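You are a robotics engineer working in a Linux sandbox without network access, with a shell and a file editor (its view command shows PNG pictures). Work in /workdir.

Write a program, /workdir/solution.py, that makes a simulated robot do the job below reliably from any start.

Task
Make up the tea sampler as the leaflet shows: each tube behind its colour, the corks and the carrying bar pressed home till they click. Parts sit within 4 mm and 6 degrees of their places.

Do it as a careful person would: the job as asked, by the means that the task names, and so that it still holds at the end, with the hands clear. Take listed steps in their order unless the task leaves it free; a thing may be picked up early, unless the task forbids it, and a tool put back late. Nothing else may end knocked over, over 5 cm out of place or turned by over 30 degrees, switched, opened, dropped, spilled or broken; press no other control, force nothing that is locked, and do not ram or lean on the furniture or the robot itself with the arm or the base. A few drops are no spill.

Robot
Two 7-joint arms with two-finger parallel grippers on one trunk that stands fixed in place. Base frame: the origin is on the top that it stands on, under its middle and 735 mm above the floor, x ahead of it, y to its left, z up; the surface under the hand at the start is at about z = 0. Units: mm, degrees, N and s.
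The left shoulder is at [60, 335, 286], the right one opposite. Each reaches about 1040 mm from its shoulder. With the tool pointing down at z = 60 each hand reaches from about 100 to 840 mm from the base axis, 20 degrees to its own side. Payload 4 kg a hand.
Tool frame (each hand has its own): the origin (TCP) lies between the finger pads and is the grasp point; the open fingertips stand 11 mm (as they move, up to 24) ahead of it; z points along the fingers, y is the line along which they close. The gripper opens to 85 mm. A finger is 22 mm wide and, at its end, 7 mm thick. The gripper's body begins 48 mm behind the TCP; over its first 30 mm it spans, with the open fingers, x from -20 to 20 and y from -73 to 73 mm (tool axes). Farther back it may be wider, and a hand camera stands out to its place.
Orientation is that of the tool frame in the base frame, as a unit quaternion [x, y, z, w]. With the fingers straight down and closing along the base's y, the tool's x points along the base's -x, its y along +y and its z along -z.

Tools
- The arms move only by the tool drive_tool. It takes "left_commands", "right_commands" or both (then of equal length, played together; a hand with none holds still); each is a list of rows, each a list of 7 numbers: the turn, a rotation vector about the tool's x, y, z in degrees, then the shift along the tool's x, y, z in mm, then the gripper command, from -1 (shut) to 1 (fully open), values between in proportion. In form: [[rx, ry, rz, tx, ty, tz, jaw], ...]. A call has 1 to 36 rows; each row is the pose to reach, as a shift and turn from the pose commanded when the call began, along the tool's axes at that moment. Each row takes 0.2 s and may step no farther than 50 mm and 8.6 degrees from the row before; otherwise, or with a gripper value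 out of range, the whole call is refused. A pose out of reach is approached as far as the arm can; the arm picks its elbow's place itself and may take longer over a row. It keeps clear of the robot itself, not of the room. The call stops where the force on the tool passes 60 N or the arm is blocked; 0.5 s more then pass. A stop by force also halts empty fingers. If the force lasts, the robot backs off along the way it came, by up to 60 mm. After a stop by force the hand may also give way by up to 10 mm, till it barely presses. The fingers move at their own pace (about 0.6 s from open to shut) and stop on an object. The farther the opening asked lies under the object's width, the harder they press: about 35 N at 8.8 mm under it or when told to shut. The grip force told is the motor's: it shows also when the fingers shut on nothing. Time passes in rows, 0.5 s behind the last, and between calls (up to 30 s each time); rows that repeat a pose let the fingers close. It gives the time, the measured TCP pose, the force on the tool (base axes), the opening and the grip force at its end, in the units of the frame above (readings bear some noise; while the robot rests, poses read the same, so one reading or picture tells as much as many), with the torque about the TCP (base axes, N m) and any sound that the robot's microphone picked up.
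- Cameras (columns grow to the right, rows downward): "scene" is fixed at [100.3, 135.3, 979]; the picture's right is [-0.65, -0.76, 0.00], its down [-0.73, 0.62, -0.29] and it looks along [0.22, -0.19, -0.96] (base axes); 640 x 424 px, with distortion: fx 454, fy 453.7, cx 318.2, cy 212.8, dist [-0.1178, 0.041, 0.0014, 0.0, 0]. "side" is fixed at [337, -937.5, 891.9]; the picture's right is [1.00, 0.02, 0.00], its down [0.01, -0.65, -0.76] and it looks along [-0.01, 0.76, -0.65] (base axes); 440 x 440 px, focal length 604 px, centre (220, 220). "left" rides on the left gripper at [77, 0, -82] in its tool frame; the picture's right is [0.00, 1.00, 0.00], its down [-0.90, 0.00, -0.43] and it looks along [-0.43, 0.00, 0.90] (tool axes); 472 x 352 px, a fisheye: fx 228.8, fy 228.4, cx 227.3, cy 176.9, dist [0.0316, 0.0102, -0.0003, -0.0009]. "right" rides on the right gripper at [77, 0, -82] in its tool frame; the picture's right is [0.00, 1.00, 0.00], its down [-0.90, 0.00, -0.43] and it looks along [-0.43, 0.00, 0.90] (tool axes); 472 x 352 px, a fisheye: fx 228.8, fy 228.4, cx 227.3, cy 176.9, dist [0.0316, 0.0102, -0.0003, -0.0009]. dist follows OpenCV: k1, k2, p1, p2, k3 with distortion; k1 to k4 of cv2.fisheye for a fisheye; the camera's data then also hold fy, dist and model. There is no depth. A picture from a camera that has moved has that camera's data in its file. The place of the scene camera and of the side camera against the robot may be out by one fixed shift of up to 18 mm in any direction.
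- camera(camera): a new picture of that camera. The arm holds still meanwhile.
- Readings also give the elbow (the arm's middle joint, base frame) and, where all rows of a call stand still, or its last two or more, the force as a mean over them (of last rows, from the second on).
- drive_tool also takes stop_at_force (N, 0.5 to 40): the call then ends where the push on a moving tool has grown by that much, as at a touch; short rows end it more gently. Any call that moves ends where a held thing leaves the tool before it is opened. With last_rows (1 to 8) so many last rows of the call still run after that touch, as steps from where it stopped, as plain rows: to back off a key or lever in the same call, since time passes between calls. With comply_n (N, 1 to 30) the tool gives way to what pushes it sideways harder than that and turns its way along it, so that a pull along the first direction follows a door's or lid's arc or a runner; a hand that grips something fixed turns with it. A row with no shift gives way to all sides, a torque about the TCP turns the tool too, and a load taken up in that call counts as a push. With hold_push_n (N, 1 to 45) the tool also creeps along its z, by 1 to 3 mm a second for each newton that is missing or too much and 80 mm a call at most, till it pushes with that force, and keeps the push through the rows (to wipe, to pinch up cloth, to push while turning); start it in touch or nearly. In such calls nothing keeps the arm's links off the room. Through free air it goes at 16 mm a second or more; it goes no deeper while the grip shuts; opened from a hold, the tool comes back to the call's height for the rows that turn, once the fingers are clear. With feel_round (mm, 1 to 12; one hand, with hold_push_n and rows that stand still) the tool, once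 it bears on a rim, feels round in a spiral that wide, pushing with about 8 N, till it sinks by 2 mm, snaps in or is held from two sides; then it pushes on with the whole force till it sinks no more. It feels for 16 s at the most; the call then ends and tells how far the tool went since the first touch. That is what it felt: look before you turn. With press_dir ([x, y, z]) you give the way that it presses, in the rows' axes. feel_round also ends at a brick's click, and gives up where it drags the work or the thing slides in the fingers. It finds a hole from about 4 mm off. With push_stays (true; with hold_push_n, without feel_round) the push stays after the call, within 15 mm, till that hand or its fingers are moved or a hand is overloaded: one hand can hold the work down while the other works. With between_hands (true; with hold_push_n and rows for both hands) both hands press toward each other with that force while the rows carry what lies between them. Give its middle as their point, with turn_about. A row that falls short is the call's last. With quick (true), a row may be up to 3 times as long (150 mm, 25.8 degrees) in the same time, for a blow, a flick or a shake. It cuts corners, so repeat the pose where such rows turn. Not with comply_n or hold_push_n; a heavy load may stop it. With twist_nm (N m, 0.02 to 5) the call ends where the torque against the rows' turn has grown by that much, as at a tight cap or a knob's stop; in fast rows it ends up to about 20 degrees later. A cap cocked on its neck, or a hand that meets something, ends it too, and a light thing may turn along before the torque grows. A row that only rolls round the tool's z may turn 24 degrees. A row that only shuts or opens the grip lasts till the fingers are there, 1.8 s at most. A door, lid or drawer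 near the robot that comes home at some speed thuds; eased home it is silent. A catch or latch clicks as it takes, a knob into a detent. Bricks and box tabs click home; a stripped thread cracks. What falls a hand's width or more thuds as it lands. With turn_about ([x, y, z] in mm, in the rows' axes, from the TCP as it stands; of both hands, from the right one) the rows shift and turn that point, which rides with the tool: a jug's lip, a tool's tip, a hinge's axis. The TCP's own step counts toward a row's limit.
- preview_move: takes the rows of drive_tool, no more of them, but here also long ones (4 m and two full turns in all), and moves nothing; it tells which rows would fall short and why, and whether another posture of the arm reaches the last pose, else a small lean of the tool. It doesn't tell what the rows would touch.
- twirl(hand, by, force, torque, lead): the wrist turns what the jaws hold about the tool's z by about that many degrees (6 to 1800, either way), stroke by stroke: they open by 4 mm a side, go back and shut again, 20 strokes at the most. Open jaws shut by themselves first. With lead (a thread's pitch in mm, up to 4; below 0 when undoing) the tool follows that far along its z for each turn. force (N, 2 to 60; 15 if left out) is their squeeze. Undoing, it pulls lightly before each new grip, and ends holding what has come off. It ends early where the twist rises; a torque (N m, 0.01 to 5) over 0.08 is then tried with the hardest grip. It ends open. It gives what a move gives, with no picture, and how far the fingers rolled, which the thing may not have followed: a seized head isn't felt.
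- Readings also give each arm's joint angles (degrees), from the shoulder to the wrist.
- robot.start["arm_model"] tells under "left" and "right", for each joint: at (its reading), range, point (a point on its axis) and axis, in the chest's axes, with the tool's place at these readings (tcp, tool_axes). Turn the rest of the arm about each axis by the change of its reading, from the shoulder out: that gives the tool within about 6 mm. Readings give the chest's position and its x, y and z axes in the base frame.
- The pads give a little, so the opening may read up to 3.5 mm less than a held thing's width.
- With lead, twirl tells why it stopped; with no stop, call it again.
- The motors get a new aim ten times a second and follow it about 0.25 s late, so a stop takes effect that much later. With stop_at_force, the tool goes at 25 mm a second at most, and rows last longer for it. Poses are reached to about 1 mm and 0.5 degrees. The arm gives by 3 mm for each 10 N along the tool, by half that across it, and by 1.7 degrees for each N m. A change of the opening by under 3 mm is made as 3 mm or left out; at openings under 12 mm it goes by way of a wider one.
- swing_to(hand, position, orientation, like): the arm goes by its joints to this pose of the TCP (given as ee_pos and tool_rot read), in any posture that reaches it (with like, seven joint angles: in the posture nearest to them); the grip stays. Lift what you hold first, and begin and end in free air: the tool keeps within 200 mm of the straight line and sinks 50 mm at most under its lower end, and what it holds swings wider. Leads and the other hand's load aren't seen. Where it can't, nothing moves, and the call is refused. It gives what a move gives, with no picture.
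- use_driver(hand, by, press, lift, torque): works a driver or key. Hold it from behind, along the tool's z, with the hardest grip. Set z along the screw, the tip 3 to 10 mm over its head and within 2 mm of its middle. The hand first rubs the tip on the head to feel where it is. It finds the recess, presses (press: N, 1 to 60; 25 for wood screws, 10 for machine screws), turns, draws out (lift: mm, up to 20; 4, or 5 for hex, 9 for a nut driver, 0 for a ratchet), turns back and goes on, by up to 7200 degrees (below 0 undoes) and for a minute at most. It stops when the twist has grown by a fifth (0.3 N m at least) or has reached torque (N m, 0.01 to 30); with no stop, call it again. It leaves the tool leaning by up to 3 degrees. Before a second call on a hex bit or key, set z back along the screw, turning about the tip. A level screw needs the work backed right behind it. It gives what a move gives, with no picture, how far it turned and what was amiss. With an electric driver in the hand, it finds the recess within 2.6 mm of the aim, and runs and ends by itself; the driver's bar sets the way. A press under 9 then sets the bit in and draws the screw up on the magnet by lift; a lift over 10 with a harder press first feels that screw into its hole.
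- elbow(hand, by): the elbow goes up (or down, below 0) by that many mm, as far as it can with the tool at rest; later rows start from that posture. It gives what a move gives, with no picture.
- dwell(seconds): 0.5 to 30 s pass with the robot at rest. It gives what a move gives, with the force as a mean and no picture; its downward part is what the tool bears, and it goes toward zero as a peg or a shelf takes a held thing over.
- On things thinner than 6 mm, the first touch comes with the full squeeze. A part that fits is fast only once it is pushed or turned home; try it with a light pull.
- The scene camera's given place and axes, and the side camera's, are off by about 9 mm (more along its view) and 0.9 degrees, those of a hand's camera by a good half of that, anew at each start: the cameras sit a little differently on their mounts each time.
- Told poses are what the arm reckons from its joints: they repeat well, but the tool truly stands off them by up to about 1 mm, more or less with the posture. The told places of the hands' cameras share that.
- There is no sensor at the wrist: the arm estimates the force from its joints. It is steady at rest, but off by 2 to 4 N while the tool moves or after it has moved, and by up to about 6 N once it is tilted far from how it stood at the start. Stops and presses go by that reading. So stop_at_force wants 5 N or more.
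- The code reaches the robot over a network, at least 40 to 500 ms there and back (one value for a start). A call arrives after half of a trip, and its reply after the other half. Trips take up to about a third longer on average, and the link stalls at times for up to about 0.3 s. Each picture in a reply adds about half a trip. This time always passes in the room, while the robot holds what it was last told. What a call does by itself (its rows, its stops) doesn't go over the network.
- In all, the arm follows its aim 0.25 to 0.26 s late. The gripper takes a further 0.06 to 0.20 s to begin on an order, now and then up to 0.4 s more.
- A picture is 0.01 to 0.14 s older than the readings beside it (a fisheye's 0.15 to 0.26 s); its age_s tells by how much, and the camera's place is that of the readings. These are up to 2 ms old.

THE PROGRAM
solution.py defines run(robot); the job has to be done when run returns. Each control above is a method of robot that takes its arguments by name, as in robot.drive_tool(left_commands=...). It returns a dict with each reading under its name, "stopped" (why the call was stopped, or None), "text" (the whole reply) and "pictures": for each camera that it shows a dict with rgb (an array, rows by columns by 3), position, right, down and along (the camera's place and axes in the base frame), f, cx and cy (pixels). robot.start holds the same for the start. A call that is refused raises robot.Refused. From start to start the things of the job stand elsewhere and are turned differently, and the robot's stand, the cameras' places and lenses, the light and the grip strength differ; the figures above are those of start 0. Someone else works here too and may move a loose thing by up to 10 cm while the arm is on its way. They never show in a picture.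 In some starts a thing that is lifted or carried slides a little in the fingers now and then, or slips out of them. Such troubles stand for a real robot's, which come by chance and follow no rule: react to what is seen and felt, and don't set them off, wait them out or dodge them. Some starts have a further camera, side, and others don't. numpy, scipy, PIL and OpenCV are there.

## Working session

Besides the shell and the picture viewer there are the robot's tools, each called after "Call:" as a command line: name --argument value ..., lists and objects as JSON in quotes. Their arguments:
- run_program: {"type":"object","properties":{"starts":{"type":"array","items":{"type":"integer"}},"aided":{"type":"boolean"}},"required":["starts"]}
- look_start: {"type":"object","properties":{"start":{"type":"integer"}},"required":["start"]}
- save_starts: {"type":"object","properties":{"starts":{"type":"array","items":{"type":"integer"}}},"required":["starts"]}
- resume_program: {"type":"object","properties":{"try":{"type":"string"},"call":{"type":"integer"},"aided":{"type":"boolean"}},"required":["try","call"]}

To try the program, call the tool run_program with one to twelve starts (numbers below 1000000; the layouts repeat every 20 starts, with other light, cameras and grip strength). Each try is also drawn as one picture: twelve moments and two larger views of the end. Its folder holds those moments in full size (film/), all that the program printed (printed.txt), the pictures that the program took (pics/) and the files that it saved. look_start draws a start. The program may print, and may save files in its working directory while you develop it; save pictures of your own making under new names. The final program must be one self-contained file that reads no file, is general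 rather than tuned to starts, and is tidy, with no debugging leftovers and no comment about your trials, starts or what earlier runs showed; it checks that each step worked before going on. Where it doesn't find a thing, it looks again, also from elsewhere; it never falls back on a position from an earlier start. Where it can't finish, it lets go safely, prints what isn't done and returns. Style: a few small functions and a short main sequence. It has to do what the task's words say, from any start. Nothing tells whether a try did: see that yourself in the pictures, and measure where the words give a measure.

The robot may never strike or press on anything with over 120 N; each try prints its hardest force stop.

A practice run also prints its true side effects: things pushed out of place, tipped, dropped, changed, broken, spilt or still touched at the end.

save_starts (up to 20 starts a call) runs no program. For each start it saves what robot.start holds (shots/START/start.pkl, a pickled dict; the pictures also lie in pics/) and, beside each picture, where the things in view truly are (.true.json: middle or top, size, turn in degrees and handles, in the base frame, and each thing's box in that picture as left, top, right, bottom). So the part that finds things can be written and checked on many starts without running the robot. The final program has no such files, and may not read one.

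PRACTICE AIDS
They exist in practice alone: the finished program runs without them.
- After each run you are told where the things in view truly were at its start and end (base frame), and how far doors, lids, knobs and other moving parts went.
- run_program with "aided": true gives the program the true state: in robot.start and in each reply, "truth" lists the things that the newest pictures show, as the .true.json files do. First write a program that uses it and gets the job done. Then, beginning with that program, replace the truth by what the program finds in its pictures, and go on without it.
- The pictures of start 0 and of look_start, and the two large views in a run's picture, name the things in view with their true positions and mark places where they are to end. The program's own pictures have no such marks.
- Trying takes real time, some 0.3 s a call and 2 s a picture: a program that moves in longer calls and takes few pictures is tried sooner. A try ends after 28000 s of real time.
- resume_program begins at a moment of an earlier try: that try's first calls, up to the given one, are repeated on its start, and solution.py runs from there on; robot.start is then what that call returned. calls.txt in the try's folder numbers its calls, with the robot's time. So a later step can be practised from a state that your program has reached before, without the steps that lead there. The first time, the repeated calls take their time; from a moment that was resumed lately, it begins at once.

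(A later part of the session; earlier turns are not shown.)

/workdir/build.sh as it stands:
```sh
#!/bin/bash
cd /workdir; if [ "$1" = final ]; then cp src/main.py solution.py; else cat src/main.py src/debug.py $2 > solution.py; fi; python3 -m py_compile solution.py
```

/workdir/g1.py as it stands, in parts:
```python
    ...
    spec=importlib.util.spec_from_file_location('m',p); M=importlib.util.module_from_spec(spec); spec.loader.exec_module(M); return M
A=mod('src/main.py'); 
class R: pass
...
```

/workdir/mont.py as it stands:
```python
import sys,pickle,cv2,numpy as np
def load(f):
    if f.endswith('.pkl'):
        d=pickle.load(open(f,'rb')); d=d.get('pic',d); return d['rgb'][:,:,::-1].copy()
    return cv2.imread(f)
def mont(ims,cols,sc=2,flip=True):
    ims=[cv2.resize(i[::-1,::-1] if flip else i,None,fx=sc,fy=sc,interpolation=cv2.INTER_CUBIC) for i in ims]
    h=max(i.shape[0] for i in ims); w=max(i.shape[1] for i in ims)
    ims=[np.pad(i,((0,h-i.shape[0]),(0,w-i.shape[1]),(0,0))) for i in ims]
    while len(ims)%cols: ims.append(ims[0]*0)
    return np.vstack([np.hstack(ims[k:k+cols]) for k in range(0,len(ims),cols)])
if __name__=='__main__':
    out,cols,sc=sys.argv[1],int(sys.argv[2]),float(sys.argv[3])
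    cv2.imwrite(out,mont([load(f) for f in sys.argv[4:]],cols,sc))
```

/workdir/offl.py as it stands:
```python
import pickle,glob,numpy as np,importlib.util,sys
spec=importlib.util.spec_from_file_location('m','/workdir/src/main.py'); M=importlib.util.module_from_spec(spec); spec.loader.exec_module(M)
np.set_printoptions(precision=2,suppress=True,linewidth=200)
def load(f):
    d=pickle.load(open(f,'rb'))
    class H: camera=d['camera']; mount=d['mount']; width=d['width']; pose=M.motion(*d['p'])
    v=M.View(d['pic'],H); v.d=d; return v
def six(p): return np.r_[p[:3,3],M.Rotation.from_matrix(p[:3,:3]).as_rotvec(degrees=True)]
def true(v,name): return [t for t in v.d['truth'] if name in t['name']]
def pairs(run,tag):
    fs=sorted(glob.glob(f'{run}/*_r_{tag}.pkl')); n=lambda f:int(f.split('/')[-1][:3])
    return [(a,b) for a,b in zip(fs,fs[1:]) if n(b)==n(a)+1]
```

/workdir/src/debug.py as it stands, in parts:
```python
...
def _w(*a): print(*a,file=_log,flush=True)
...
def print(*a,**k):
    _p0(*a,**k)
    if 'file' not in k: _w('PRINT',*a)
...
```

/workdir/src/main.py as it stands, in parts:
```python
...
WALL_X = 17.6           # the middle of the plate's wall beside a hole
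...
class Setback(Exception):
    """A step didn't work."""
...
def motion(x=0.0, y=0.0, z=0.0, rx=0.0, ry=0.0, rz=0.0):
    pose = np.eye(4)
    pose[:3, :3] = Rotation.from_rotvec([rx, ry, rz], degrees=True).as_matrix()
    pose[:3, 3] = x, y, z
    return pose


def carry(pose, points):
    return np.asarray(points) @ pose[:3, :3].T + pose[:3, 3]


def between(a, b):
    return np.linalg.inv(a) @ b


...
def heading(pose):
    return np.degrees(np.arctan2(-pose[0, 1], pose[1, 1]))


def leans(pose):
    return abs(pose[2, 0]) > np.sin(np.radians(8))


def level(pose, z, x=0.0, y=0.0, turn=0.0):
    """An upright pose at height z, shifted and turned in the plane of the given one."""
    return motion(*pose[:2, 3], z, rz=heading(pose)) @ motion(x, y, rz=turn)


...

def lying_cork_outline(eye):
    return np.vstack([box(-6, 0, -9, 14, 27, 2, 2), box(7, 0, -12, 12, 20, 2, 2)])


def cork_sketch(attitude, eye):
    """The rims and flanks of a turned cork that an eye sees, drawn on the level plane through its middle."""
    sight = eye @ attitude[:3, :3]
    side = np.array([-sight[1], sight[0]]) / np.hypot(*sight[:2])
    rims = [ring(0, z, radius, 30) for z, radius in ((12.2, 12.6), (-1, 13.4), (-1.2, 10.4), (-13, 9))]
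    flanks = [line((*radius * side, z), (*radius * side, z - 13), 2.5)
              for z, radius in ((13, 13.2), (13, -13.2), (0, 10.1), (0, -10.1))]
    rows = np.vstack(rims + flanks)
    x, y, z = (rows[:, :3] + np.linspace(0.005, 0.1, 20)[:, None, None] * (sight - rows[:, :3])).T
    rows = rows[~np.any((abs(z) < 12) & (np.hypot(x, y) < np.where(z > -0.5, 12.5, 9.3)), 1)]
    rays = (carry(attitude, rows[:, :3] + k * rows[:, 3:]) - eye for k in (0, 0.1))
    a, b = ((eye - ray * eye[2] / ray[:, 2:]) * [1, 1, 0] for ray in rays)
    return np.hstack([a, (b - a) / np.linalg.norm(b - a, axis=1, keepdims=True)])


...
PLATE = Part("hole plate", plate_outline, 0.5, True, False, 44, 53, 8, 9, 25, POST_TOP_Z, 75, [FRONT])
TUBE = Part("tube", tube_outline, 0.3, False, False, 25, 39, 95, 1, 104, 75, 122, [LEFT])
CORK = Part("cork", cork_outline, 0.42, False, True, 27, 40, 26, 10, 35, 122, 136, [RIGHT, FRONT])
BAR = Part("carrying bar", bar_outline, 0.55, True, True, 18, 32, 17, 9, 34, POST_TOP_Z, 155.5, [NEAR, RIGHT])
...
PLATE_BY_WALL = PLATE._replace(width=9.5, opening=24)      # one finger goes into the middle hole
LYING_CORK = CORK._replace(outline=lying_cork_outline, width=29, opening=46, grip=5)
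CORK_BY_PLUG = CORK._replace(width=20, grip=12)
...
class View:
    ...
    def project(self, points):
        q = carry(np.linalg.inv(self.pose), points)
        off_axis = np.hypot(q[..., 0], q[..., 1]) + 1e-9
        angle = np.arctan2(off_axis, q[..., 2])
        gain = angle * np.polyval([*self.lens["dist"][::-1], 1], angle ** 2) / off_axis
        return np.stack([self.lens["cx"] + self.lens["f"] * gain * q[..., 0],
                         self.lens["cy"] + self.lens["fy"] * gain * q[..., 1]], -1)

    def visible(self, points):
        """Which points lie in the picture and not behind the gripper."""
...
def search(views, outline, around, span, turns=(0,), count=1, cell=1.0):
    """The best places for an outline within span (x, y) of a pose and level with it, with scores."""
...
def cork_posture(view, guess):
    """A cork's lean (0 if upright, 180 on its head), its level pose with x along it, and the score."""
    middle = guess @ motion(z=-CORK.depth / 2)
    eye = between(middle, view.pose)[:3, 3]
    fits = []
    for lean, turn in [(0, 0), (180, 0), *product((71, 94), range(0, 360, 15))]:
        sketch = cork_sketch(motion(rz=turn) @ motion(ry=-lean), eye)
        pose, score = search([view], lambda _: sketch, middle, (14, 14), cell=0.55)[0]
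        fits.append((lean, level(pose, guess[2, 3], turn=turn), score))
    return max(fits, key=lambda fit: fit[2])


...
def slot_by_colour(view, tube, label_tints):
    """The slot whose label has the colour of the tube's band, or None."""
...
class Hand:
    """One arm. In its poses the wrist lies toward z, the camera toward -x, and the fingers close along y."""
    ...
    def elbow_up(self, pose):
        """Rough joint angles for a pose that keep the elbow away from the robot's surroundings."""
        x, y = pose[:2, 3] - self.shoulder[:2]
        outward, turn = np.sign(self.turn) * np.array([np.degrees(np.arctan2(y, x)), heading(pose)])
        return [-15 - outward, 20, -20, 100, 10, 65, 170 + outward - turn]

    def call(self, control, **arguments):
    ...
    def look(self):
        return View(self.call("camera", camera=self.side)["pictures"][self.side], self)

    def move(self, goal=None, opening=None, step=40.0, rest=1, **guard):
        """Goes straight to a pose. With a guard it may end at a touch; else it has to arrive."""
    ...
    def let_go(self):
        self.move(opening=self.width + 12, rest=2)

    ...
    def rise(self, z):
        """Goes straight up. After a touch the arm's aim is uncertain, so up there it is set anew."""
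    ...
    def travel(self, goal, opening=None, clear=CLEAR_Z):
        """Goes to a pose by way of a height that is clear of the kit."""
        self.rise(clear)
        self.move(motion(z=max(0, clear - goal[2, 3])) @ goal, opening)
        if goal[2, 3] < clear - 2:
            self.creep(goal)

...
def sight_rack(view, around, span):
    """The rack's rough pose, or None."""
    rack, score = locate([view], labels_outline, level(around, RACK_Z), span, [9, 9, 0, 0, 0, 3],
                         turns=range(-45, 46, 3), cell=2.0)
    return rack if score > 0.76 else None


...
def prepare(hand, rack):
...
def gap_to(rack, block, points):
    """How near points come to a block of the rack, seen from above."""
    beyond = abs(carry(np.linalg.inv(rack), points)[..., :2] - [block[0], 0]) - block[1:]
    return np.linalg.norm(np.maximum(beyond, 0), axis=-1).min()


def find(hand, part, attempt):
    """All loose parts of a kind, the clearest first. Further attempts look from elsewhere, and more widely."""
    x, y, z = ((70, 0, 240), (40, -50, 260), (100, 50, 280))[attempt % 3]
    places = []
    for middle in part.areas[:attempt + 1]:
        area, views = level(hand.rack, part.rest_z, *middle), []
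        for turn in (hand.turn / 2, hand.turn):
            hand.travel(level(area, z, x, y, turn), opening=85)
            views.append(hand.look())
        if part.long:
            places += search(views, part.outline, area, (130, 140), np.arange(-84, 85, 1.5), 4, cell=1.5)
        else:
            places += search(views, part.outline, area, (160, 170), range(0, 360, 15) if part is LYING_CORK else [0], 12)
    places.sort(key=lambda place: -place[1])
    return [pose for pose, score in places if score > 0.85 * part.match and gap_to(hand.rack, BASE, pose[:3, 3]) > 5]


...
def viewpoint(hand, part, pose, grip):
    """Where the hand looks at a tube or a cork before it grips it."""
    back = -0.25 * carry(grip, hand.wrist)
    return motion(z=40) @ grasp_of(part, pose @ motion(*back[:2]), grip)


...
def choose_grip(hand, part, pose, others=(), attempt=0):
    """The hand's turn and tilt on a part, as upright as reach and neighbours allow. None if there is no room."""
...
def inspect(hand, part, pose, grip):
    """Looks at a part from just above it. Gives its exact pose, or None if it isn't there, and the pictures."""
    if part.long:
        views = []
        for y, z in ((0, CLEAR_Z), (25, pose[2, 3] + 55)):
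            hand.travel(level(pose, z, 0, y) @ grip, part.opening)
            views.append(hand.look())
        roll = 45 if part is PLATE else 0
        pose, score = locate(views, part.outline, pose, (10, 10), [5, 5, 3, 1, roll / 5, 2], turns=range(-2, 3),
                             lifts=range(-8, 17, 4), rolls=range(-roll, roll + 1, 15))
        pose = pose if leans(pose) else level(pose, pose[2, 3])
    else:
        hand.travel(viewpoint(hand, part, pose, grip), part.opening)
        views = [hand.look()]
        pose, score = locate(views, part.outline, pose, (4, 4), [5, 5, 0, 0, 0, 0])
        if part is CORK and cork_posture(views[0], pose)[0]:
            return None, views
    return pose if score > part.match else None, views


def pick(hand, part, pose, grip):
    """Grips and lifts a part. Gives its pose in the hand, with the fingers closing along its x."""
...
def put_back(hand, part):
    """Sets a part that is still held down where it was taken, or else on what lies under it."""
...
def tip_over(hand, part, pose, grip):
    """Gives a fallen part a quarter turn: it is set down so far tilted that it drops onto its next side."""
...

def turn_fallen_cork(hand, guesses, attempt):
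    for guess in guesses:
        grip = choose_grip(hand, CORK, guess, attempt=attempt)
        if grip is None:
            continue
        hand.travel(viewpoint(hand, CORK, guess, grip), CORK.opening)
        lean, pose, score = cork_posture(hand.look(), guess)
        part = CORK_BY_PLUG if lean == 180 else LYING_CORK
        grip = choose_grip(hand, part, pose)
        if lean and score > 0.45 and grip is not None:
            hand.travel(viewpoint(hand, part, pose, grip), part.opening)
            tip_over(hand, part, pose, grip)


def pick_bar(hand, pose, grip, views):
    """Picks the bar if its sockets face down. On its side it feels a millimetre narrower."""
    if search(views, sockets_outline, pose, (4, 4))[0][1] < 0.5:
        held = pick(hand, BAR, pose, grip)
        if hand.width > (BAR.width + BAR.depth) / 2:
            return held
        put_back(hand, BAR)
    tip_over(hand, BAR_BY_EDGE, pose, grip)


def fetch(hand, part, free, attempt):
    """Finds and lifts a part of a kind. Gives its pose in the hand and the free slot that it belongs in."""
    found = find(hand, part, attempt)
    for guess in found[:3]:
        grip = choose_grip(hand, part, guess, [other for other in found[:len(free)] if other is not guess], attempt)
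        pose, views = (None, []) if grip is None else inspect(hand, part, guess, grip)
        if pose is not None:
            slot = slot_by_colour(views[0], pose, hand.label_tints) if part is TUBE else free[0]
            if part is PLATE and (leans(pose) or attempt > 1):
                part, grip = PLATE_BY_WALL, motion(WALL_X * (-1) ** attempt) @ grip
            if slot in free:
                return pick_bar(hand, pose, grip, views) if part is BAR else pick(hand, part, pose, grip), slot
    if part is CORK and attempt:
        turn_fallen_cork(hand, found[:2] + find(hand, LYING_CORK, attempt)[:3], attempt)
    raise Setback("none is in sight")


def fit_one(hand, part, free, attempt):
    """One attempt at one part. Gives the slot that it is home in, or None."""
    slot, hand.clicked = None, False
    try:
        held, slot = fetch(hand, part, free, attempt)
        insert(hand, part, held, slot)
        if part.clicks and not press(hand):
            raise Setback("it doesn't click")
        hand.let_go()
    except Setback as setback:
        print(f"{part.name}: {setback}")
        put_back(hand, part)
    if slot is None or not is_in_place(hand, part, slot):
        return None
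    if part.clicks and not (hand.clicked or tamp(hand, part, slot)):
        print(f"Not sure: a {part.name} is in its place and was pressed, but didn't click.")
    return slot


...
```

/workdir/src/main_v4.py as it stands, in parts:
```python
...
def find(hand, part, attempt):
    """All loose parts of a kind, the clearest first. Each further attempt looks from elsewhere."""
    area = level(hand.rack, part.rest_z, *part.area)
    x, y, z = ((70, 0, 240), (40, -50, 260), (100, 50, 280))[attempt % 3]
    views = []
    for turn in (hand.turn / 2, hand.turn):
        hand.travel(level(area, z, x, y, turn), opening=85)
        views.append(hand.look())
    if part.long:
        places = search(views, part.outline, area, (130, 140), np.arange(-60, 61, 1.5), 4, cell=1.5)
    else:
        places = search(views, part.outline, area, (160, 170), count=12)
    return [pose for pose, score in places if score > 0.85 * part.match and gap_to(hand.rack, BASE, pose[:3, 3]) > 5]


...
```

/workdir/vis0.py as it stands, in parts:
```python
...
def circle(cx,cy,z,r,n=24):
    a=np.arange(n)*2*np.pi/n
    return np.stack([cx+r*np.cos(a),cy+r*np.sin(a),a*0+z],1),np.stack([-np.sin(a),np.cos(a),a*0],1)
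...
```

View /workdir/v/a.png

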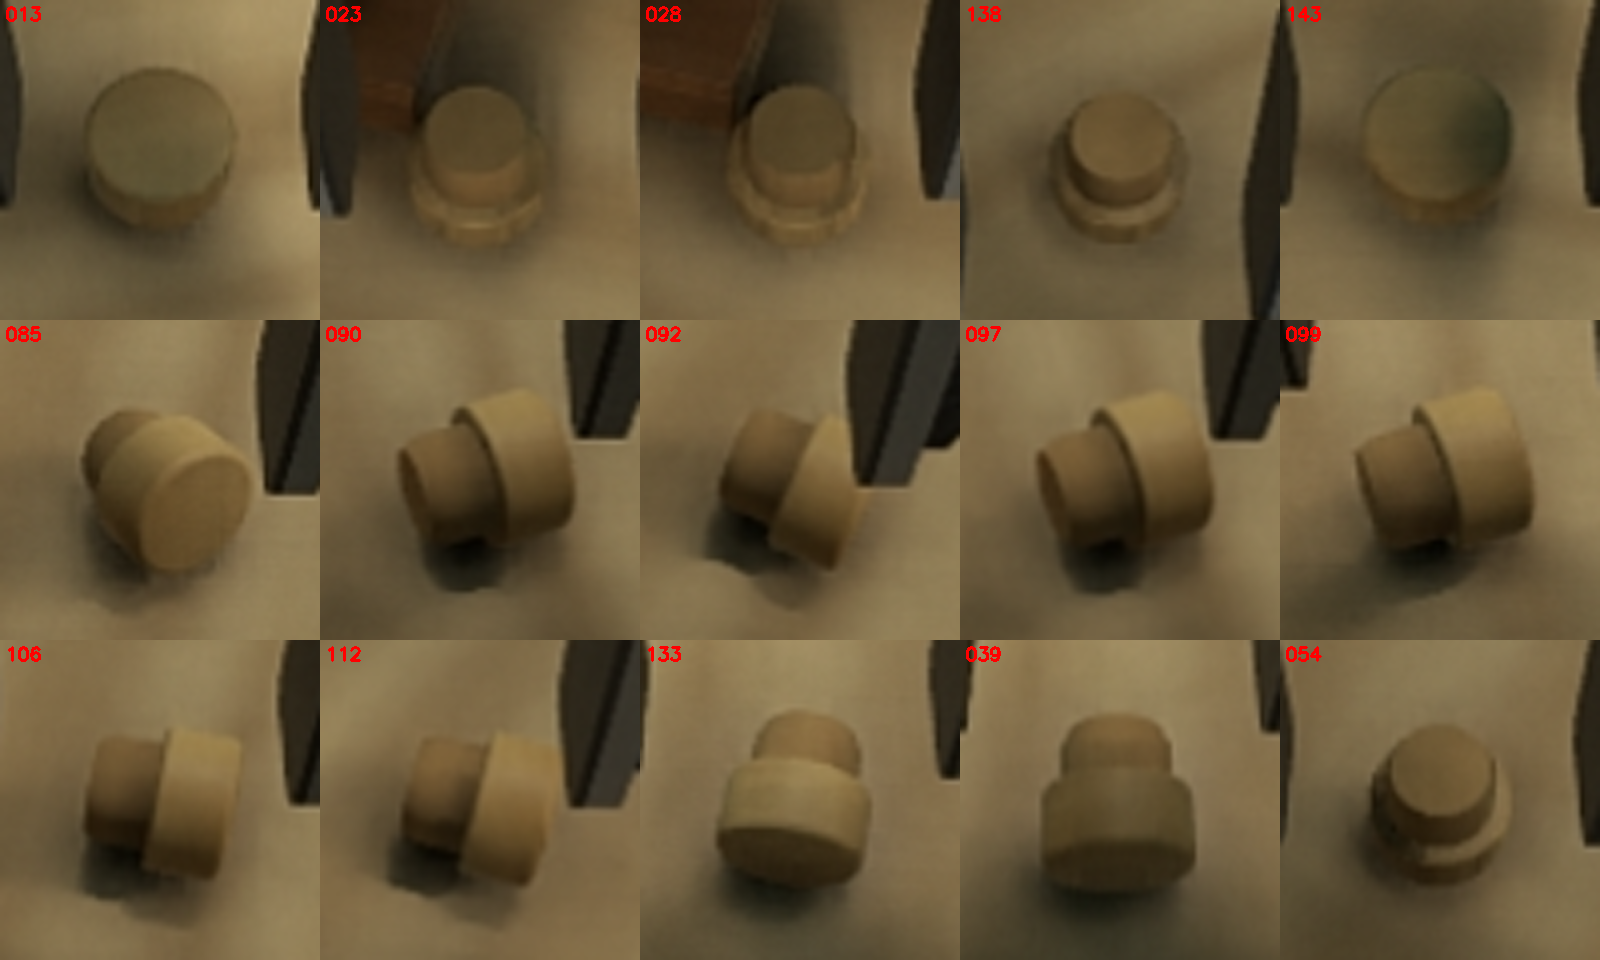

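```bash
cd /workdir && cat > p10.py <<'EOF'
from offl import *
import collections,time
from itertools import product
from multiprocessing import Pool
def fits(view,guess,span):
    middle = guess @ M.motion(z=-13)
    eye = M.between(middle, view.pose)[:3, 3]; out=[]
    for lean, turn in [(0, 0), (180, 0), *product((71, 94), range(0, 360, 15))]:
        sketch = M.cork_sketch(M.motion(rz=turn) @ M.motion(ry=-lean), eye)
        pose, score = M.search([view], lambda _: sketch, middle, (span, span), cell=0.55)[0]
        out.append((lean,turn,len(sketch),score,*pose[:2,3]))
    return np.array(out)
def one(f):
    v=load(f); T=[t for t in true(v,'cork') if t['centre'][2]<60]
    sh=M.carry(v.hand,[0,0,-1])-v.hand[:3,3]; wr=-sh*309
    g=v.hand[:2,3]+0.25*wr[:2]-10*0
    t=min(T,key=lambda t:np.linalg.norm(np.array(t['centre'][:2])-g)) if T else None
    d=np.linalg.norm(np.array(t['centre'][:2])-g) if t else 999
    return f,(t['tilt'] if d<30 else -1),(t['centre'][:2] if t else [0,0]),d,fits(v,M.motion(*g,35),22)
if __name__=='__main__':
    F=[r['f'] for r in pickle.load(open('posture.pkl','rb'))]
    F=[f for f in F if 'inspect' in f or 'fallen' in f]
    for r in('034','035'): F+=sorted(glob.glob(f'runs/{r}*/*_inspect.pkl')+glob.glob(f'runs/{r}*/*_fallen_cork.pkl'))
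    print(len(F)); t0=time.time()
    with Pool(2) as p: O=p.map(one,F)
    pickle.dump(O,open('post10.pkl','wb')); print(time.time()-t0)
EOF
timeout 570 python3 p10.py
cat > p11.py <<'EOF'
import pickle,numpy as np,collections
np.set_printoptions(precision=2,suppress=True,linewidth=200)
O=pickle.load(open('post10.pkl','rb'))
cl=lambda t:'ghost' if t<0 else 'up' if t<20 else 'down' if t>160 else 'lie'
print('N',O[0][4][[0,1,2,8,14,26],2])
for al in (0,.25,.4,.5,.7):
    print('alpha',al)
    for c in('up','down','lie','ghost'):
        S=[o for o in O if cl(o[1])==c]
        B=[o[4][np.argmax(o[4][:,3]*o[4][:,2]**al)] for o in S]
        ok=[b[3] for b in B if cl(b[0])==c] or [0]; bad=[(cl(b[0]),round(b[3],2)) for b in B if cl(b[0])!=c]
        print('  ',c,len(S),np.percentile(ok,[0,5,25,50]),'bad',len(bad),sorted(bad,key=lambda b:-b[1])[:10])
EOF
python3 p11.py
```

```text
248
76.76684808731079
N [ 68. 105.  87. 106.  87. 106.]
alpha 0
   up 175 [0.37 0.54 0.6  0.63] bad 1 [('lie', np.float64(0.38))]
   down 48 [0.45 0.5  0.55 0.61] bad 2 [('up', np.float64(0.71)), ('up', np.float64(0.5))]
   lie 18 [0.42 0.43 0.56 0.67] bad 4 [('up', np.float64(0.64)), ('up', np.float64(0.63)), ('up', np.float64(0.59)), ('up', np.float64(0.53))]
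   ghost 7 [0. 0. 0. 0.] bad 7 [('up', np.float64(0.51)), ('up', np.float64(0.5)), ('lie', np.float64(0.49)), ('up', np.float64(0.47)), ('lie', np.float64(0.47)), ('lie', np.float64(0.44)), ('lie', np.float64(0.43))]
alpha 0.25
   up 175 [0.48 0.55 0.6  0.63] bad 3 [('down', np.float64(0.41)), ('lie', np.float64(0.38)), ('lie', np.float64(0.34))]
   down 48 [0.45 0.5  0.55 0.62] bad 1 [('up', np.float64(0.5))]
   lie 18 [0.42 0.43 0.56 0.64] bad 2 [('up', np.float64(0.64)), ('up', np.float64(0.53))]
   ghost 7 [0. 0. 0. 0.] bad 7 [('up', np.float64(0.5)), ('lie', np.float64(0.49)), ('up', np.float64(0.47)), ('lie', np.float64(0.47)), ('down', np.float64(0.46)), ('lie', np.float64(0.44)), ('lie', np.float64(0.43))]
alpha 0.4
   up 175 [0.48 0.55 0.6  0.63] bad 3 [('down', np.float64(0.41)), ('lie', np.float64(0.38)), ('lie', np.float64(0.34))]
   down 48 [0.43 0.49 0.55 0.61] bad 0 []
   lie 18 [0.42 0.43 0.56 0.64] bad 2 [('up', np.float64(0.64)), ('up', np.float64(0.53))]
   ghost 7 [0. 0. 0. 0.] bad 7 [('lie', np.float64(0.49)), ('lie', np.float64(0.47)), ('down', np.float64(0.46)), ('lie', np.float64(0.44)), ('lie', np.float64(0.43)), ('lie', np.float64(0.43)), ('lie', np.float64(0.39))]
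alpha 0.5
   up 175 [0.48 0.55 0.6  0.63] bad 4 [('lie', np.float64(0.44)), ('down', np.float64(0.41)), ('lie', np.float64(0.38)), ('lie', np.float64(0.34))]
   down 48 [0.43 0.49 0.55 0.61] bad 0 []
   lie 18 [0.42 0.43 0.56 0.64] bad 2 [('up', np.float64(0.64)), ('up', np.float64(0.53))]
   ghost 7 [0. 0. 0. 0.] bad 7 [('lie', np.float64(0.49)), ('lie', np.float64(0.47)), ('down', np.float64(0.46)), ('lie', np.float64(0.44)), ('lie', np.float64(0.43)), ('lie', np.float64(0.43)), ('lie', np.float64(0.39))]
alpha 0.7
   up 175 [0.52 0.56 0.6  0.63] bad 13 [('down', np.float64(0.45)), ('down', np.float64(0.44)), ('down', np.float64(0.44)), ('down', np.float64(0.44)), ('lie', np.float64(0.44)), ('down', np.float64(0.42)), ('down', np.float64(0.42)), ('down', np.float64(0.42)), ('down', np.float64(0.41)), ('down', np.float64(0.39))]
   down 48 [0.43 0.49 0.55 0.61] bad 0 []
   lie 18 [0.42 0.43 0.56 0.64] bad 2 [('up', np.float64(0.64)), ('up', np.float64(0.53))]
   ghost 7 [0. 0. 0. 0.] bad 7 [('lie', np.float64(0.49)), ('lie', np.float64(0.47)), ('down', np.float64(0.46)), ('lie', np.float64(0.44)), ('lie', np.float64(0.43)), ('lie', np.float64(0.43)), ('lie', np.float64(0.39))]
```

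```bash
cd /workdir && cat > p12.py <<'EOF'
import cv2
from offl import *
from mont import mont
O=pickle.load(open('post10.pkl','rb'))
cl=lambda t:'ghost' if t<0 else 'up' if t<20 else 'down' if t>160 else 'lie'
def draw(o,r=40,sc=4):
    v=load(o[0]); F=o[4]; F=F[[cl(f[0])==cl(o[1]) for f in F]]; b=F[np.argmax(F[:,3])]
    mid=M.motion(b[4],b[5],22); sk=M.cork_sketch(M.motion(rz=b[1])@M.motion(ry=-b[0]),M.between(mid,v.pose)[:3,3])
    u=v.project(np.array([*o[2],22.])); im=cv2.getRectSubPix(v.lens['rgb'][:,:,::-1].copy(),(2*r,2*r),tuple(map(float,u)))
    im=cv2.resize(im,None,fx=sc,fy=sc,interpolation=cv2.INTER_CUBIC)
    P=M.carry(mid,sk[:,:3])
    for p,s in zip((v.project(P)-u+r)*sc,v.visible(P)): cv2.circle(im,tuple(int(k) for k in p),1,(0,0,255) if s else (255,0,0),-1)
    im=im[::-1,::-1].copy(); cv2.putText(im,f'{o[0][5:8]} {o[0].split("/")[-1][:3]} t{o[1]} {b[0]:.0f} {b[3]:.2f}',(5,20),0,.6,(0,255,255),2); return im
def best(o): return max(f[3] for f in o[4] if cl(f[0])==cl(o[1]))
S=sorted([o for o in O if cl(o[1])=='up'],key=best)[:5]+sorted([o for o in O if cl(o[1])=='lie'],key=best)[:10]
cv2.imwrite('v/a.png',mont([draw(o) for o in S],5,1,False))
EOF
python3 p12.py
```

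```text
(no output)
```

View /workdir/v/a.png

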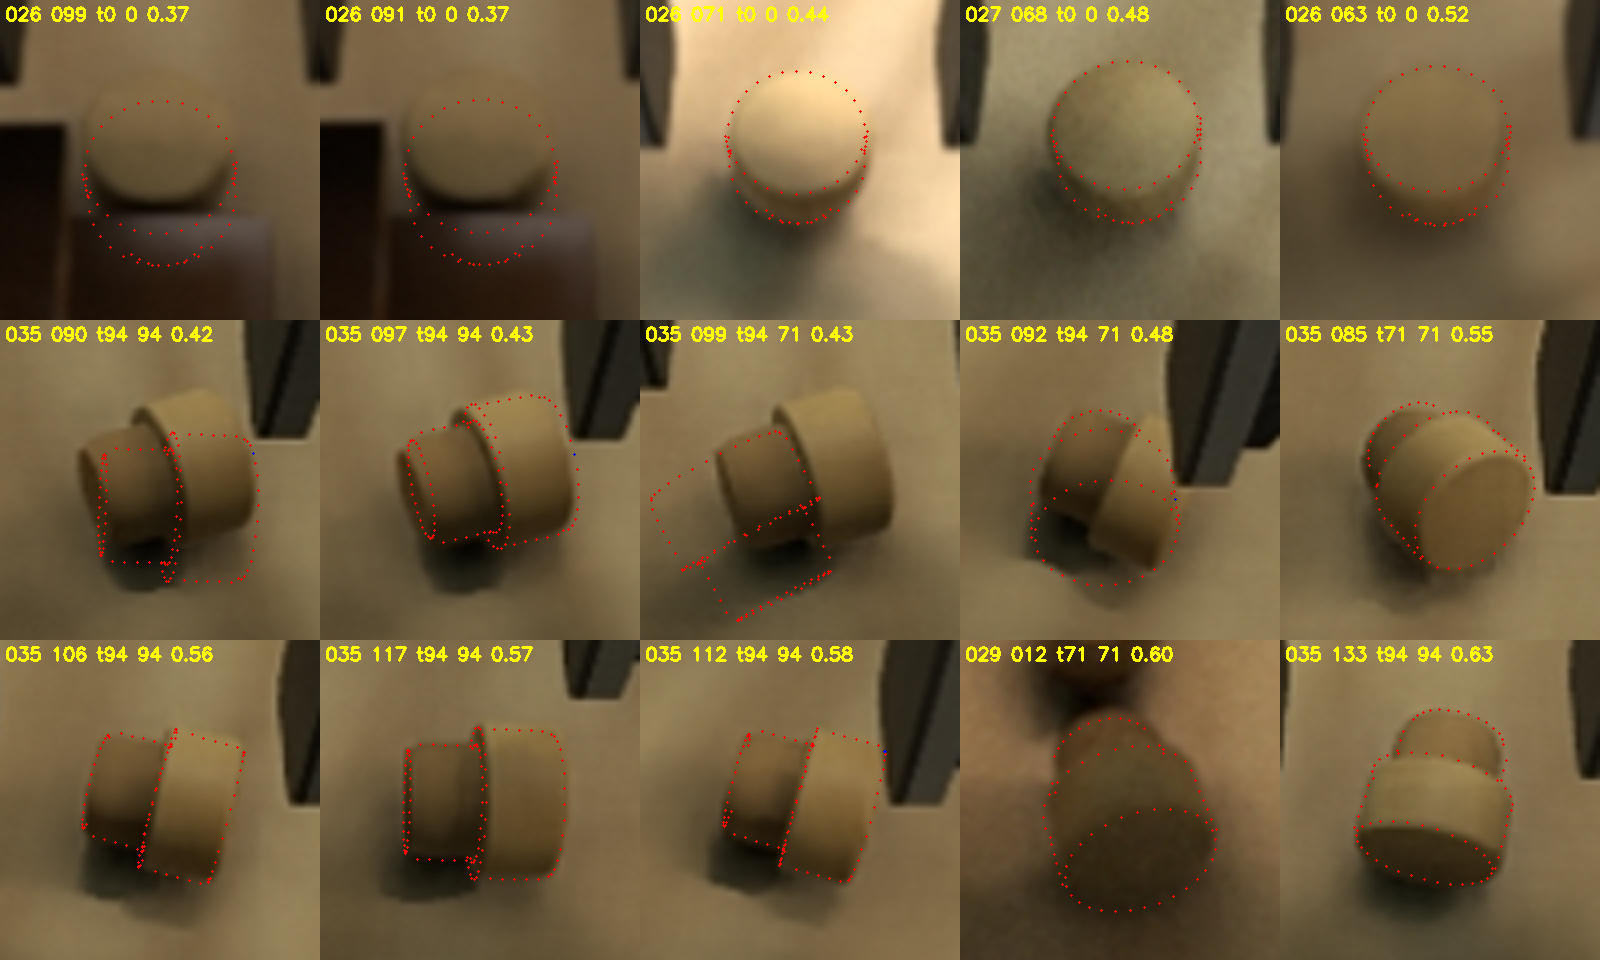

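```bash
cd /workdir && python3 - <<'EOF'
s=open('src/main.py').read()
s=s.replace('''        pose, score = search([view], lambda _: sketch, middle, (14, 14), cell=0.55)[0]
        fits.append((lean, level(pose, guess[2, 3], turn=turn), score))
    return max(fits, key=lambda fit: fit[2])
''','''        pose, score = search([view], lambda _: sketch, middle, (22, 22), cell=0.55)[0]
        fits.append((score * len(sketch) ** 0.4, lean, level(pose, guess[2, 3], turn=turn), score))
    return max(fits, key=lambda fit: fit[0])[1:]
''')
s=s.replace("if lean and score > 0.45 and grip","if lean and score > 0.5 and grip")
open('src/main.py','w').write(s)
EOF
grep -B8 "RES   3 the right arm" runs/035_start131/log.txt | cut -c1-260; grep -n -B14 -A1 "RES   2 the fingers missed" runs/035_start131/log.txt | cut -c1-200
```

```text
#352 1158.7 r turn_fallen_cork   [137.8, -95.0, 199.5] F [-0.7, -0.7, 1.3] w 45.6 0.1 el [  66 -330  707] j 66 0 -5 128 0 51 -87 
#353 1164.3 r turn_fallen_cork  {'stop_at_force': 12} [137.8, -95.9, 80.0] F [0.8, 0.5, 1.5] w 45.6 0.1 el [ 110 -203  684] j 71 19 -1 141 1 20 -87 
#354 1165.7 r pick  {'stop_at_force': 12} [137.7, -96.1, 66.2] F [0.6, 0.0, 1.1] w 45.6 0.0 el [ 116 -185  677] j 71 22 -0 142 1 17 -87 
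#355 1167.7 r pick  {'stop_at_force': 8} [138.2, -95.5, 46.5] F [0.2, 0.0, 2.9] w 45.6 0.0 el [ 125 -158  664] j 71 26 -0 143 1 11 -87 ['stopped in row 7 (right hand): touch']
RES   2 the fingers didn't get down  ([240.0, -170.0, 22.0], 94)
#356 1170.0 r find   [138.2, -95.5, 239.6] F [-0.8, -0.5, 0.8] w 45.6 0.1 el [  56 -357  706] j 70 -4 -1 124 -0 60 -86 
#357 1184.0 r find swing_to  [138.4, -95.3, 240.1] F [0.0, 0.0, 0.7] w 45.6 0.0 el [-161 -172  607] j 148 39 121 125 146 -80 152 
#358 1186.1 r find   [204.9, -146.0, 239.5] F [-0.2, -0.1, 0.2] w 85.2 0.0 el [ -20 -307  699] j 176 10 137 126 172 -62 176 ['right hand out of reach, approached as far as the arm can: row 7 (row 7: joint 1, 7 at its end (1 is at the shoulder); short by 15.0 m
RES   3 the right arm fell short ([240.0, -170.0, 22.0], 94)
301-#220 PIC 064_r_inspect
302-    locate cork_outline [ 294.39 -267.62   35.      0.      0.     -0.1 ] score 0.52 d [ 0.86  3.4   0.    0.    0.   -0.  ] TRUE cork d [ 3.39 11.38 -5.  ] yaw -75.0 tilt 71
303-    cork_posture lean 71 [ 291.62 -278.62 -105.1 ] score 0.81 TRUE cork d [ 0.62  0.38 -5.  ] yaw -75.0 tilt 71
304-    choose_grip turn -105 tilt -0 reach 474
305-#221 907.9 r inspect   [293.2, -271.5, 200.1] F [-1.5, -0.9, 1.1] w 39.6 0.0 el [  56 -336  707] j 6 -0 -7 129 -0 51 61 
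306-#222 910.7 r inspect   [195.8, 113.7, 199.3] F [-0.8, -0.5, 1.3] w 39.6 0.1 el [ 174 -164  655] j 57 29 -24 92 13 62 -9 
307-#223 916.2 r inspect  {'stop_at_force': 12} [196.0, 113.0, 85.4] F [-0.4, -1.8, 0.8] w 39.6 0.2 el [ 196 -109  617] j 60 38 -20 100 18 44 -13 
308-#224 PIC 065_r_inspect
309-    locate cork_outline [195.34 112.99  35.     0.     0.    -0.1 ] score 0.52 d [-0.85 -0.16  0.    0.    0.   -0.  ] TRUE carrying bar d [  4.34 116.99   1.  ] yaw -90.0 tilt 0
310-    cork_posture lean 0 [194.25 121.24  -0.1 ] score 0.51 TRUE carrying bar d [  3.25 125.24   1.  ] yaw -90.0 tilt 0
311-#225 918.2 r pick  {'stop_at_force': 12} [195.3, 112.9, 70.6] F [0.2, -0.8, 0.5] w 39.6 0.0 el [ 198 -101  611] j 60 40 -19 101 18 42 -14 
312-#226 920.2 r pick  {'stop_at_force': 8} [194.8, 112.6, 44.9] F [-0.5, -1.1, 1.2] w 39.6 0.0 el [201 -86 598] j 61 42 -18 102 19 39 -15 
313-#227 921.7 r pick   [194.8, 112.7, 45.2] F [-1.1, -1.0, 1.8] w 18.0 29.9 el [201 -86 599] j 61 42 -18 102 19 39 -15 
314-#228 923.1 r pick   [194.8, 112.7, 45.2] F [-0.6, -1.1, 1.2] w 40.4 0.0 el [201 -86 599] j 61 42 -18 102 19 39 -15 
315:RES   2 the fingers missed it ([291.0, -279.0, 22.0], 71)
316-#229 925.2 r find   [195.5, 112.8, 200.0] F [0.0, -0.2, 0.9] w 40.4 0.1 el [ 173 -165  656] j 57 29 -24 92 13 62 -9 
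```

```bash
cd /workdir && cat > p13.py <<'EOF'
from offl import *
for run in sorted(glob.glob('runs/035*')+glob.glob('runs/029*')+glob.glob('runs/027_start119')):
    fs=sorted(glob.glob(run+'/*_r_find.pkl'))
    for a,b in zip(fs[::2],fs[1::2]):
        V=[load(a),load(b)]
        if not V[1].d['truth']: continue
        T=[t for t in true(V[1],'cork') if t['centre'][2]<60 and 20<t['tilt']<160]
        if not T: continue
        rack=V[1].d['rack']; c=np.array(T[0]['centre'][:2]); h=M.between(rack,V[1].hand)[:2,3]
        area=M.level(rack,35,*(M.RIGHT if h[1]<-150 else M.FRONT))
        if np.any(abs(M.between(area,M.motion(*c))[:2,3])>[150,160]): continue
        out=[]
        for o,turns in((M.cork_outline,[0]),(M.lying_cork_outline,range(0,360,15))):
            P=[(p,s) for p,s in M.search(V,o,area,(160,170),turns,12) if M.gap_to(rack,M.BASE,p[:3,3])>5]
            k=[i for i,(p,s) in enumerate(P) if np.linalg.norm(p[:2,3]-c)<25]
            gh=[s for p,s in P if np.linalg.norm(p[:2,3]-c)>25]
            out.append((k[0],round(P[k[0]][1],2),round(np.linalg.norm(P[k[0]][0][:2,3]-c)),'ghost',round(gh[0],2)) if k else None)
        print(a[5:],'R' if h[1]<-150 else 'F',T[0]['tilt'],out)
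EOF
python3 p13.py
```

```text
029_start200/015_r_find.pkl R 94 [(0, 0.74, 12, 'ghost', 0.72), (0, 0.59, 9, 'ghost', 0.56)]
029_start200/017_r_find.pkl R 94 [(2, 0.68, 12, 'ghost', 0.77), (0, 0.62, 6, 'ghost', 0.53)]
029_start200/019_r_find.pkl R 94 [(0, 0.69, 12, 'ghost', 0.65), (0, 0.55, 9, 'ghost', 0.51)]
029_start202/015_r_find.pkl R 94 [(4, 0.55, 14, 'ghost', 0.85), (0, 0.55, 3, 'ghost', 0.46)]
029_start202/017_r_find.pkl R 94 [(4, 0.48, 13, 'ghost', 0.79), (0, 0.5, 1, 'ghost', 0.47)]
029_start202/019_r_find.pkl R 94 [(3, 0.62, 14, 'ghost', 0.85), (0, 0.56, 3, 'ghost', 0.54)]
029_start204/015_r_find.pkl R 94 [(4, 0.41, 13, 'ghost', 0.89), (0, 0.53, 2, 'ghost', 0.43)]
029_start204/017_r_find.pkl R 94 [(4, 0.31, 11, 'ghost', 0.86), (6, 0.37, 11, 'ghost', 0.42)]
029_start204/019_r_find.pkl R 94 [(5, 0.4, 13, 'ghost', 0.86), (0, 0.56, 2, 'ghost', 0.44)]
029_start206/015_r_find.pkl R 71 [(5, 0.35, 22, 'ghost', 0.76), None]
029_start206/017_r_find.pkl R 71 [(4, 0.34, 25, 'ghost', 0.81), (0, 0.54, 7, 'ghost', 0.49)]
029_start206/019_r_find.pkl R 71 [None, None]
029_start211/015_r_find.pkl R 71 [(2, 0.6, 17, 'ghost', 0.83), (0, 0.54, 2, 'ghost', 0.47)]
029_start211/017_r_find.pkl R 71 [(4, 0.43, 11, 'ghost', 0.83), (0, 0.55, 1, 'ghost', 0.43)]
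029_start211/019_r_find.pkl R 71 [(1, 0.67, 18, 'ghost', 0.82), (1, 0.43, 2, 'ghost', 0.48)]
035_start131/035_r_find.pkl R 94 [(0, 0.6, 2, 'ghost', 0.27), (0, 0.64, 1, 'ghost', 0.43)]
035_start131/040_r_find.pkl R 94 [(0, 0.57, 2, 'ghost', 0.3), (0, 0.63, 1, 'ghost', 0.4)]
035_start131/060_r_find.pkl R 71 [(0, 0.56, 8, 'ghost', 0.31), (0, 0.55, 5, 'ghost', 0.4)]
035_start131/066_r_find.pkl R 71 [(0, 0.62, 8, 'ghost', 0.3), (0, 0.61, 6, 'ghost', 0.31)]
035_start131/071_r_find.pkl R 71 [(0, 0.63, 8, 'ghost', 0.27), (0, 0.59, 6, 'ghost', 0.32)]
035_start131/081_r_find.pkl R 71 [(1, 0.25, 13, 'ghost', 0.27), (0, 0.33, 1, 'ghost', 0.32)]
035_start131/086_r_find.pkl R 94 [(0, 0.6, 12, 'ghost', 0.46), (0, 0.49, 4, 'ghost', 0.41)]
035_start131/093_r_find.pkl R 94 [(0, 0.57, 11, 'ghost', 0.49), (0, 0.49, 4, 'ghost', 0.42)]
035_start131/102_r_find.pkl R 94 [(1, 0.34, 6, 'ghost', 0.41), (0, 0.48, 10, 'ghost', 0.32)]
035_start131/107_r_find.pkl R 94 [(0, 0.54, 12, 'ghost', 0.28), (0, 0.62, 2, 'ghost', 0.31)]
035_start131/113_r_find.pkl R 94 [(0, 0.56, 13, 'ghost', 0.29), (0, 0.64, 1, 'ghost', 0.32)]
035_start131/129_r_find.pkl R 94 [(0, 0.56, 11, 'ghost', 0.29), (0, 0.62, 11, 'ghost', 0.32)]
035_start131/144_r_find.pkl R 71 [(0, 0.45, 7, 'ghost', 0.29), (0, 0.61, 3, 'ghost', 0.31)]
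035_start131/149_r_find.pkl R 71 [(0, 0.44, 7, 'ghost', 0.28), (0, 0.59, 3, 'ghost', 0.32)]
```

```bash
cd /workdir && python3 --version && python3 - <<'EOF'
s=open('src/main.py').read()
def rep(a,b):
    global s
    assert a in s,a
    s=s.replace(a,b)
rep(s[s.index('def lying_cork_outline'):s.index('def cork_sketch')],'')
rep("LYING_CORK = CORK._replace(outline=lying_cork_outline, width=29, opening=46, grip=5)","LYING_CORK = CORK._replace(width=29, opening=46, grip=5)")
rep("search(views, part.outline, area, (160, 170), range(0, 360, 15) if part is LYING_CORK else [0], 12)","search(views, part.outline, area, (160, 170), count=12)")
rep("score > 0.85 * part.match and gap_to","score > 0.75 * part.match and gap_to")
rep('''        if part is CORK and cork_posture(views[0], pose)[0]:
            return None, views
''','')
rep(s[s.index('def turn_fallen_cork'):s.index('def pick_bar')],'''def tip_cork(hand, lean, pose, score):
    """Gives a fallen cork a quarter turn, if it shows clearly and the fingers have room at it."""
    part = CORK_BY_PLUG if lean == 180 else LYING_CORK
    grip = choose_grip(hand, part, pose)
    if score > 0.5 and grip is not None:
        hand.travel(viewpoint(hand, part, pose, grip), part.opening)
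        tip_over(hand, part, pose, grip)


''')
rep(s[s.index('def fetch'):s.index('def fit_one')],'''def fetch(hand, part, free, attempt):
    """Finds and lifts a part of a kind. Gives its pose in the hand and the free slot that it belongs in."""
    found, fallen = find(hand, part, attempt), []
    for guess in found[:len(free) + 2]:
        grip = choose_grip(hand, part, guess, [other for other in found[:len(free)] if other is not guess], attempt)
        if grip is None:
            continue
        pose, views = inspect(hand, part, guess, grip)
        posture = cork_posture(views[0], guess) if part is CORK else None
        if posture and posture[0]:
            fallen.append(posture)
        elif pose is not None:
            slot = slot_by_colour(views[0], pose, hand.label_tints) if part is TUBE else free[0]
            if part is PLATE and (leans(pose) or attempt > 1):
                part, grip = PLATE_BY_WALL, motion(WALL_X * (-1) ** attempt) @ grip
            if slot in free:
                return pick_bar(hand, pose, grip, views) if part is BAR else pick(hand, part, pose, grip), slot
    for posture in fallen:
        tip_cork(hand, *posture)
    raise Setback("none is in sight")


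''')
rep('''        outward, turn = np.sign(self.turn) * np.array([np.degrees(np.arctan2(y, x)), heading(pose)])
        return [-15 - outward, 20, -20, 100, 10, 65, 170 + outward - turn]
''','''        outward, turn = np.sign(self.turn) * np.array([np.degrees(np.arctan2(y, x)), heading(pose @ motion(rz=-self.turn))])
        return [-15 - outward, 20, -20, 100, 10, 65, 80 + outward - turn]
''')
open('src/main.py','w').write(s)
EOF
grep -n "elbow_up" -A5 src/main.py | head -12
```

```text
Python 3.13.15
348:    def elbow_up(self, pose):
349-        """Rough joint angles for a pose that keep the elbow away from the robot's surroundings."""
350-        x, y = pose[:2, 3] - self.shoulder[:2]
351-        outward, turn = np.sign(self.turn) * np.array([np.degrees(np.arctan2(y, x)), heading(pose @ motion(rz=-self.turn))])
352-        return [-15 - outward, 20, -20, 100, 10, 65, 80 + outward - turn]
353-
--
402:                               like=self.joints if self.held_width else self.elbow_up(goal))
403-        self.aim, self.adrift = goal, False
404-
405-    def rise(self, z):
406-        """Goes straight up. After a touch the arm's aim is uncertain, so up there it is set anew."""
```

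```bash
cd /workdir && python3 - <<'EOF'
s=open('src/main.py').read()
s=s.replace('''        outward, turn = np.sign(self.turn) * np.array([np.degrees(np.arctan2(y, x)), heading(pose @ motion(rz=-self.turn))])
        return [-15 - outward, 20, -20, 100, 10, 65, 80 + outward - turn]
''','''        outward = np.sign(self.turn) * np.degrees(np.arctan2(y, x))
        inward_turn = -np.sign(self.turn) * heading(motion(rz=-self.turn) @ pose)
        return [-15 - outward, 20, -20, 100, 10, 65, 80 + outward + inward_turn]
''')
open('src/main.py','w').write(s)
EOF
cat > x4.py <<'EOF'


import random as _rd
def _st(robot,name):
    T=[t for t in robot.camera(camera='right')['truth']+robot.camera(camera='scene')['truth'] if t['name']==name and (t['centre'][2]<100 or t['tilt']>20)]
    return (T[0]['centre'],T[0]['tilt']) if T else None
def run(robot):
    _rd.seed(SEED)
    hand = Hand(robot, "right", -90)
    hand.travel(motion(330,-30,300,rz=-45),85)
    prepare(hand,sight_rack(hand.look(),motion(400),(250,350)))
    for k in range(DROPS):
        for attempt in range(12):
            try:
                held,slot=fetch(hand,CORK,[0],attempt); t=_st(robot,'cork')
                if t and t[1]>20: raise Setback('WRONG WAY UP')
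                _w('RES got',attempt,t); break
            except Setback as e: put_back(hand,CORK); _w('RES  ',attempt,str(e)[:28],_st(robot,'cork'))
        else: hand.rise(240); return
        hand.rise(203)
        at=level(hand.rack,_rd.uniform(150,203),_rd.uniform(-110,-30),_rd.uniform(-280,-170),_rd.uniform(-100,-50))@motion(ry=_rd.uniform(10,50))
        with suppress(Setback): hand.move(at)
        hand.let_go(); hand.adrift=True; hand.move(level(hand.aim,250)); _w('RES dropped',_st(robot,'cork'))
SEED,DROPS=2,10
EOF
./build.sh dev x4.py
```

```text
(no output)
```

Call:
resume_program --try "028_start136" --call 289 --aided true

```text
start 136: the program ran to its end; ended at 1337 s after 533 calls; force stops 0; side effects: none; picture: runs/036_start136/film.png
truly, at the start (base frame, mm): hole plate middle [311.0, -104.0, 21.0], turned -90.0 degrees; green tea tube middle [291.0, 96.0, 57.0], turned -90.0 degrees; yellow tea tube middle [291.0, 216.0, 57.0], turned -90.0 degrees; red tea tube middle [391.0, 126.0, 57.0], turned -90.0 degrees; blue tea tube middle [291.0, 156.0, 57.0], turned -90.0 degrees; white tea tube middle [391.0, 186.0, 57.0], turned -90.0 degrees; cork middle [297.0, -316.0, 22.0], turned 103.0 degrees; cork middle [301.0, -364.0, 22.0], turned -90.0 degrees; cork middle [301.0, -424.0, 22.0], turned -90.0 degrees; cork middle [381.0, -334.0, 22.0], turned -90.0 degrees; cork middle [381.0, -394.0, 22.0], turned -90.0 degrees; carrying bar middle [241.0, -104.0, 26.0], turned -90.0 degrees; sampler rack middle [413.0, -104.0, 79.0], turned -90.0 degrees; sampler work board middle [351.0, -104.0, 16.0], turned -90.0 degrees; sampler leaflet middle [616.0, -224.0, 133.0], turned -90.0 degrees
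truly, at the end (base frame, mm): hole plate middle [422.0, -104.0, 71.0], turned -90.0 degrees; green tea tube middle [421.0, -18.0, 75.0], turned -90.0 degrees; yellow tea tube middle [422.0, -60.0, 75.0], turned -90.0 degrees; red tea tube middle [422.0, -103.0, 75.0], turned -90.0 degrees; blue tea tube middle [422.0, -146.0, 75.0], turned -90.0 degrees; white tea tube middle [421.0, -190.0, 75.0], turned -90.0 degrees; cork middle [421.0, -190.0, 123.0], turned 74.0 degrees; cork middle [422.0, -60.0, 123.0], turned -90.0 degrees; cork middle [383.0, -254.0, 22.0], turned 1.0 degrees; cork middle [422.0, -146.0, 123.0], turned -90.0 degrees; cork middle [422.0, -103.0, 123.0], turned -90.0 degrees; carrying bar middle [241.0, -104.0, 26.0], turned -90.0 degrees; sampler work board middle [351.0, -104.0, 16.0], turned -90.0 degrees; sampler rack middle [413.0, -104.0, 79.0], turned -90.0 degrees; sampler leaflet middle [616.0, -224.0, 133.0], turned -90.0 degrees
```

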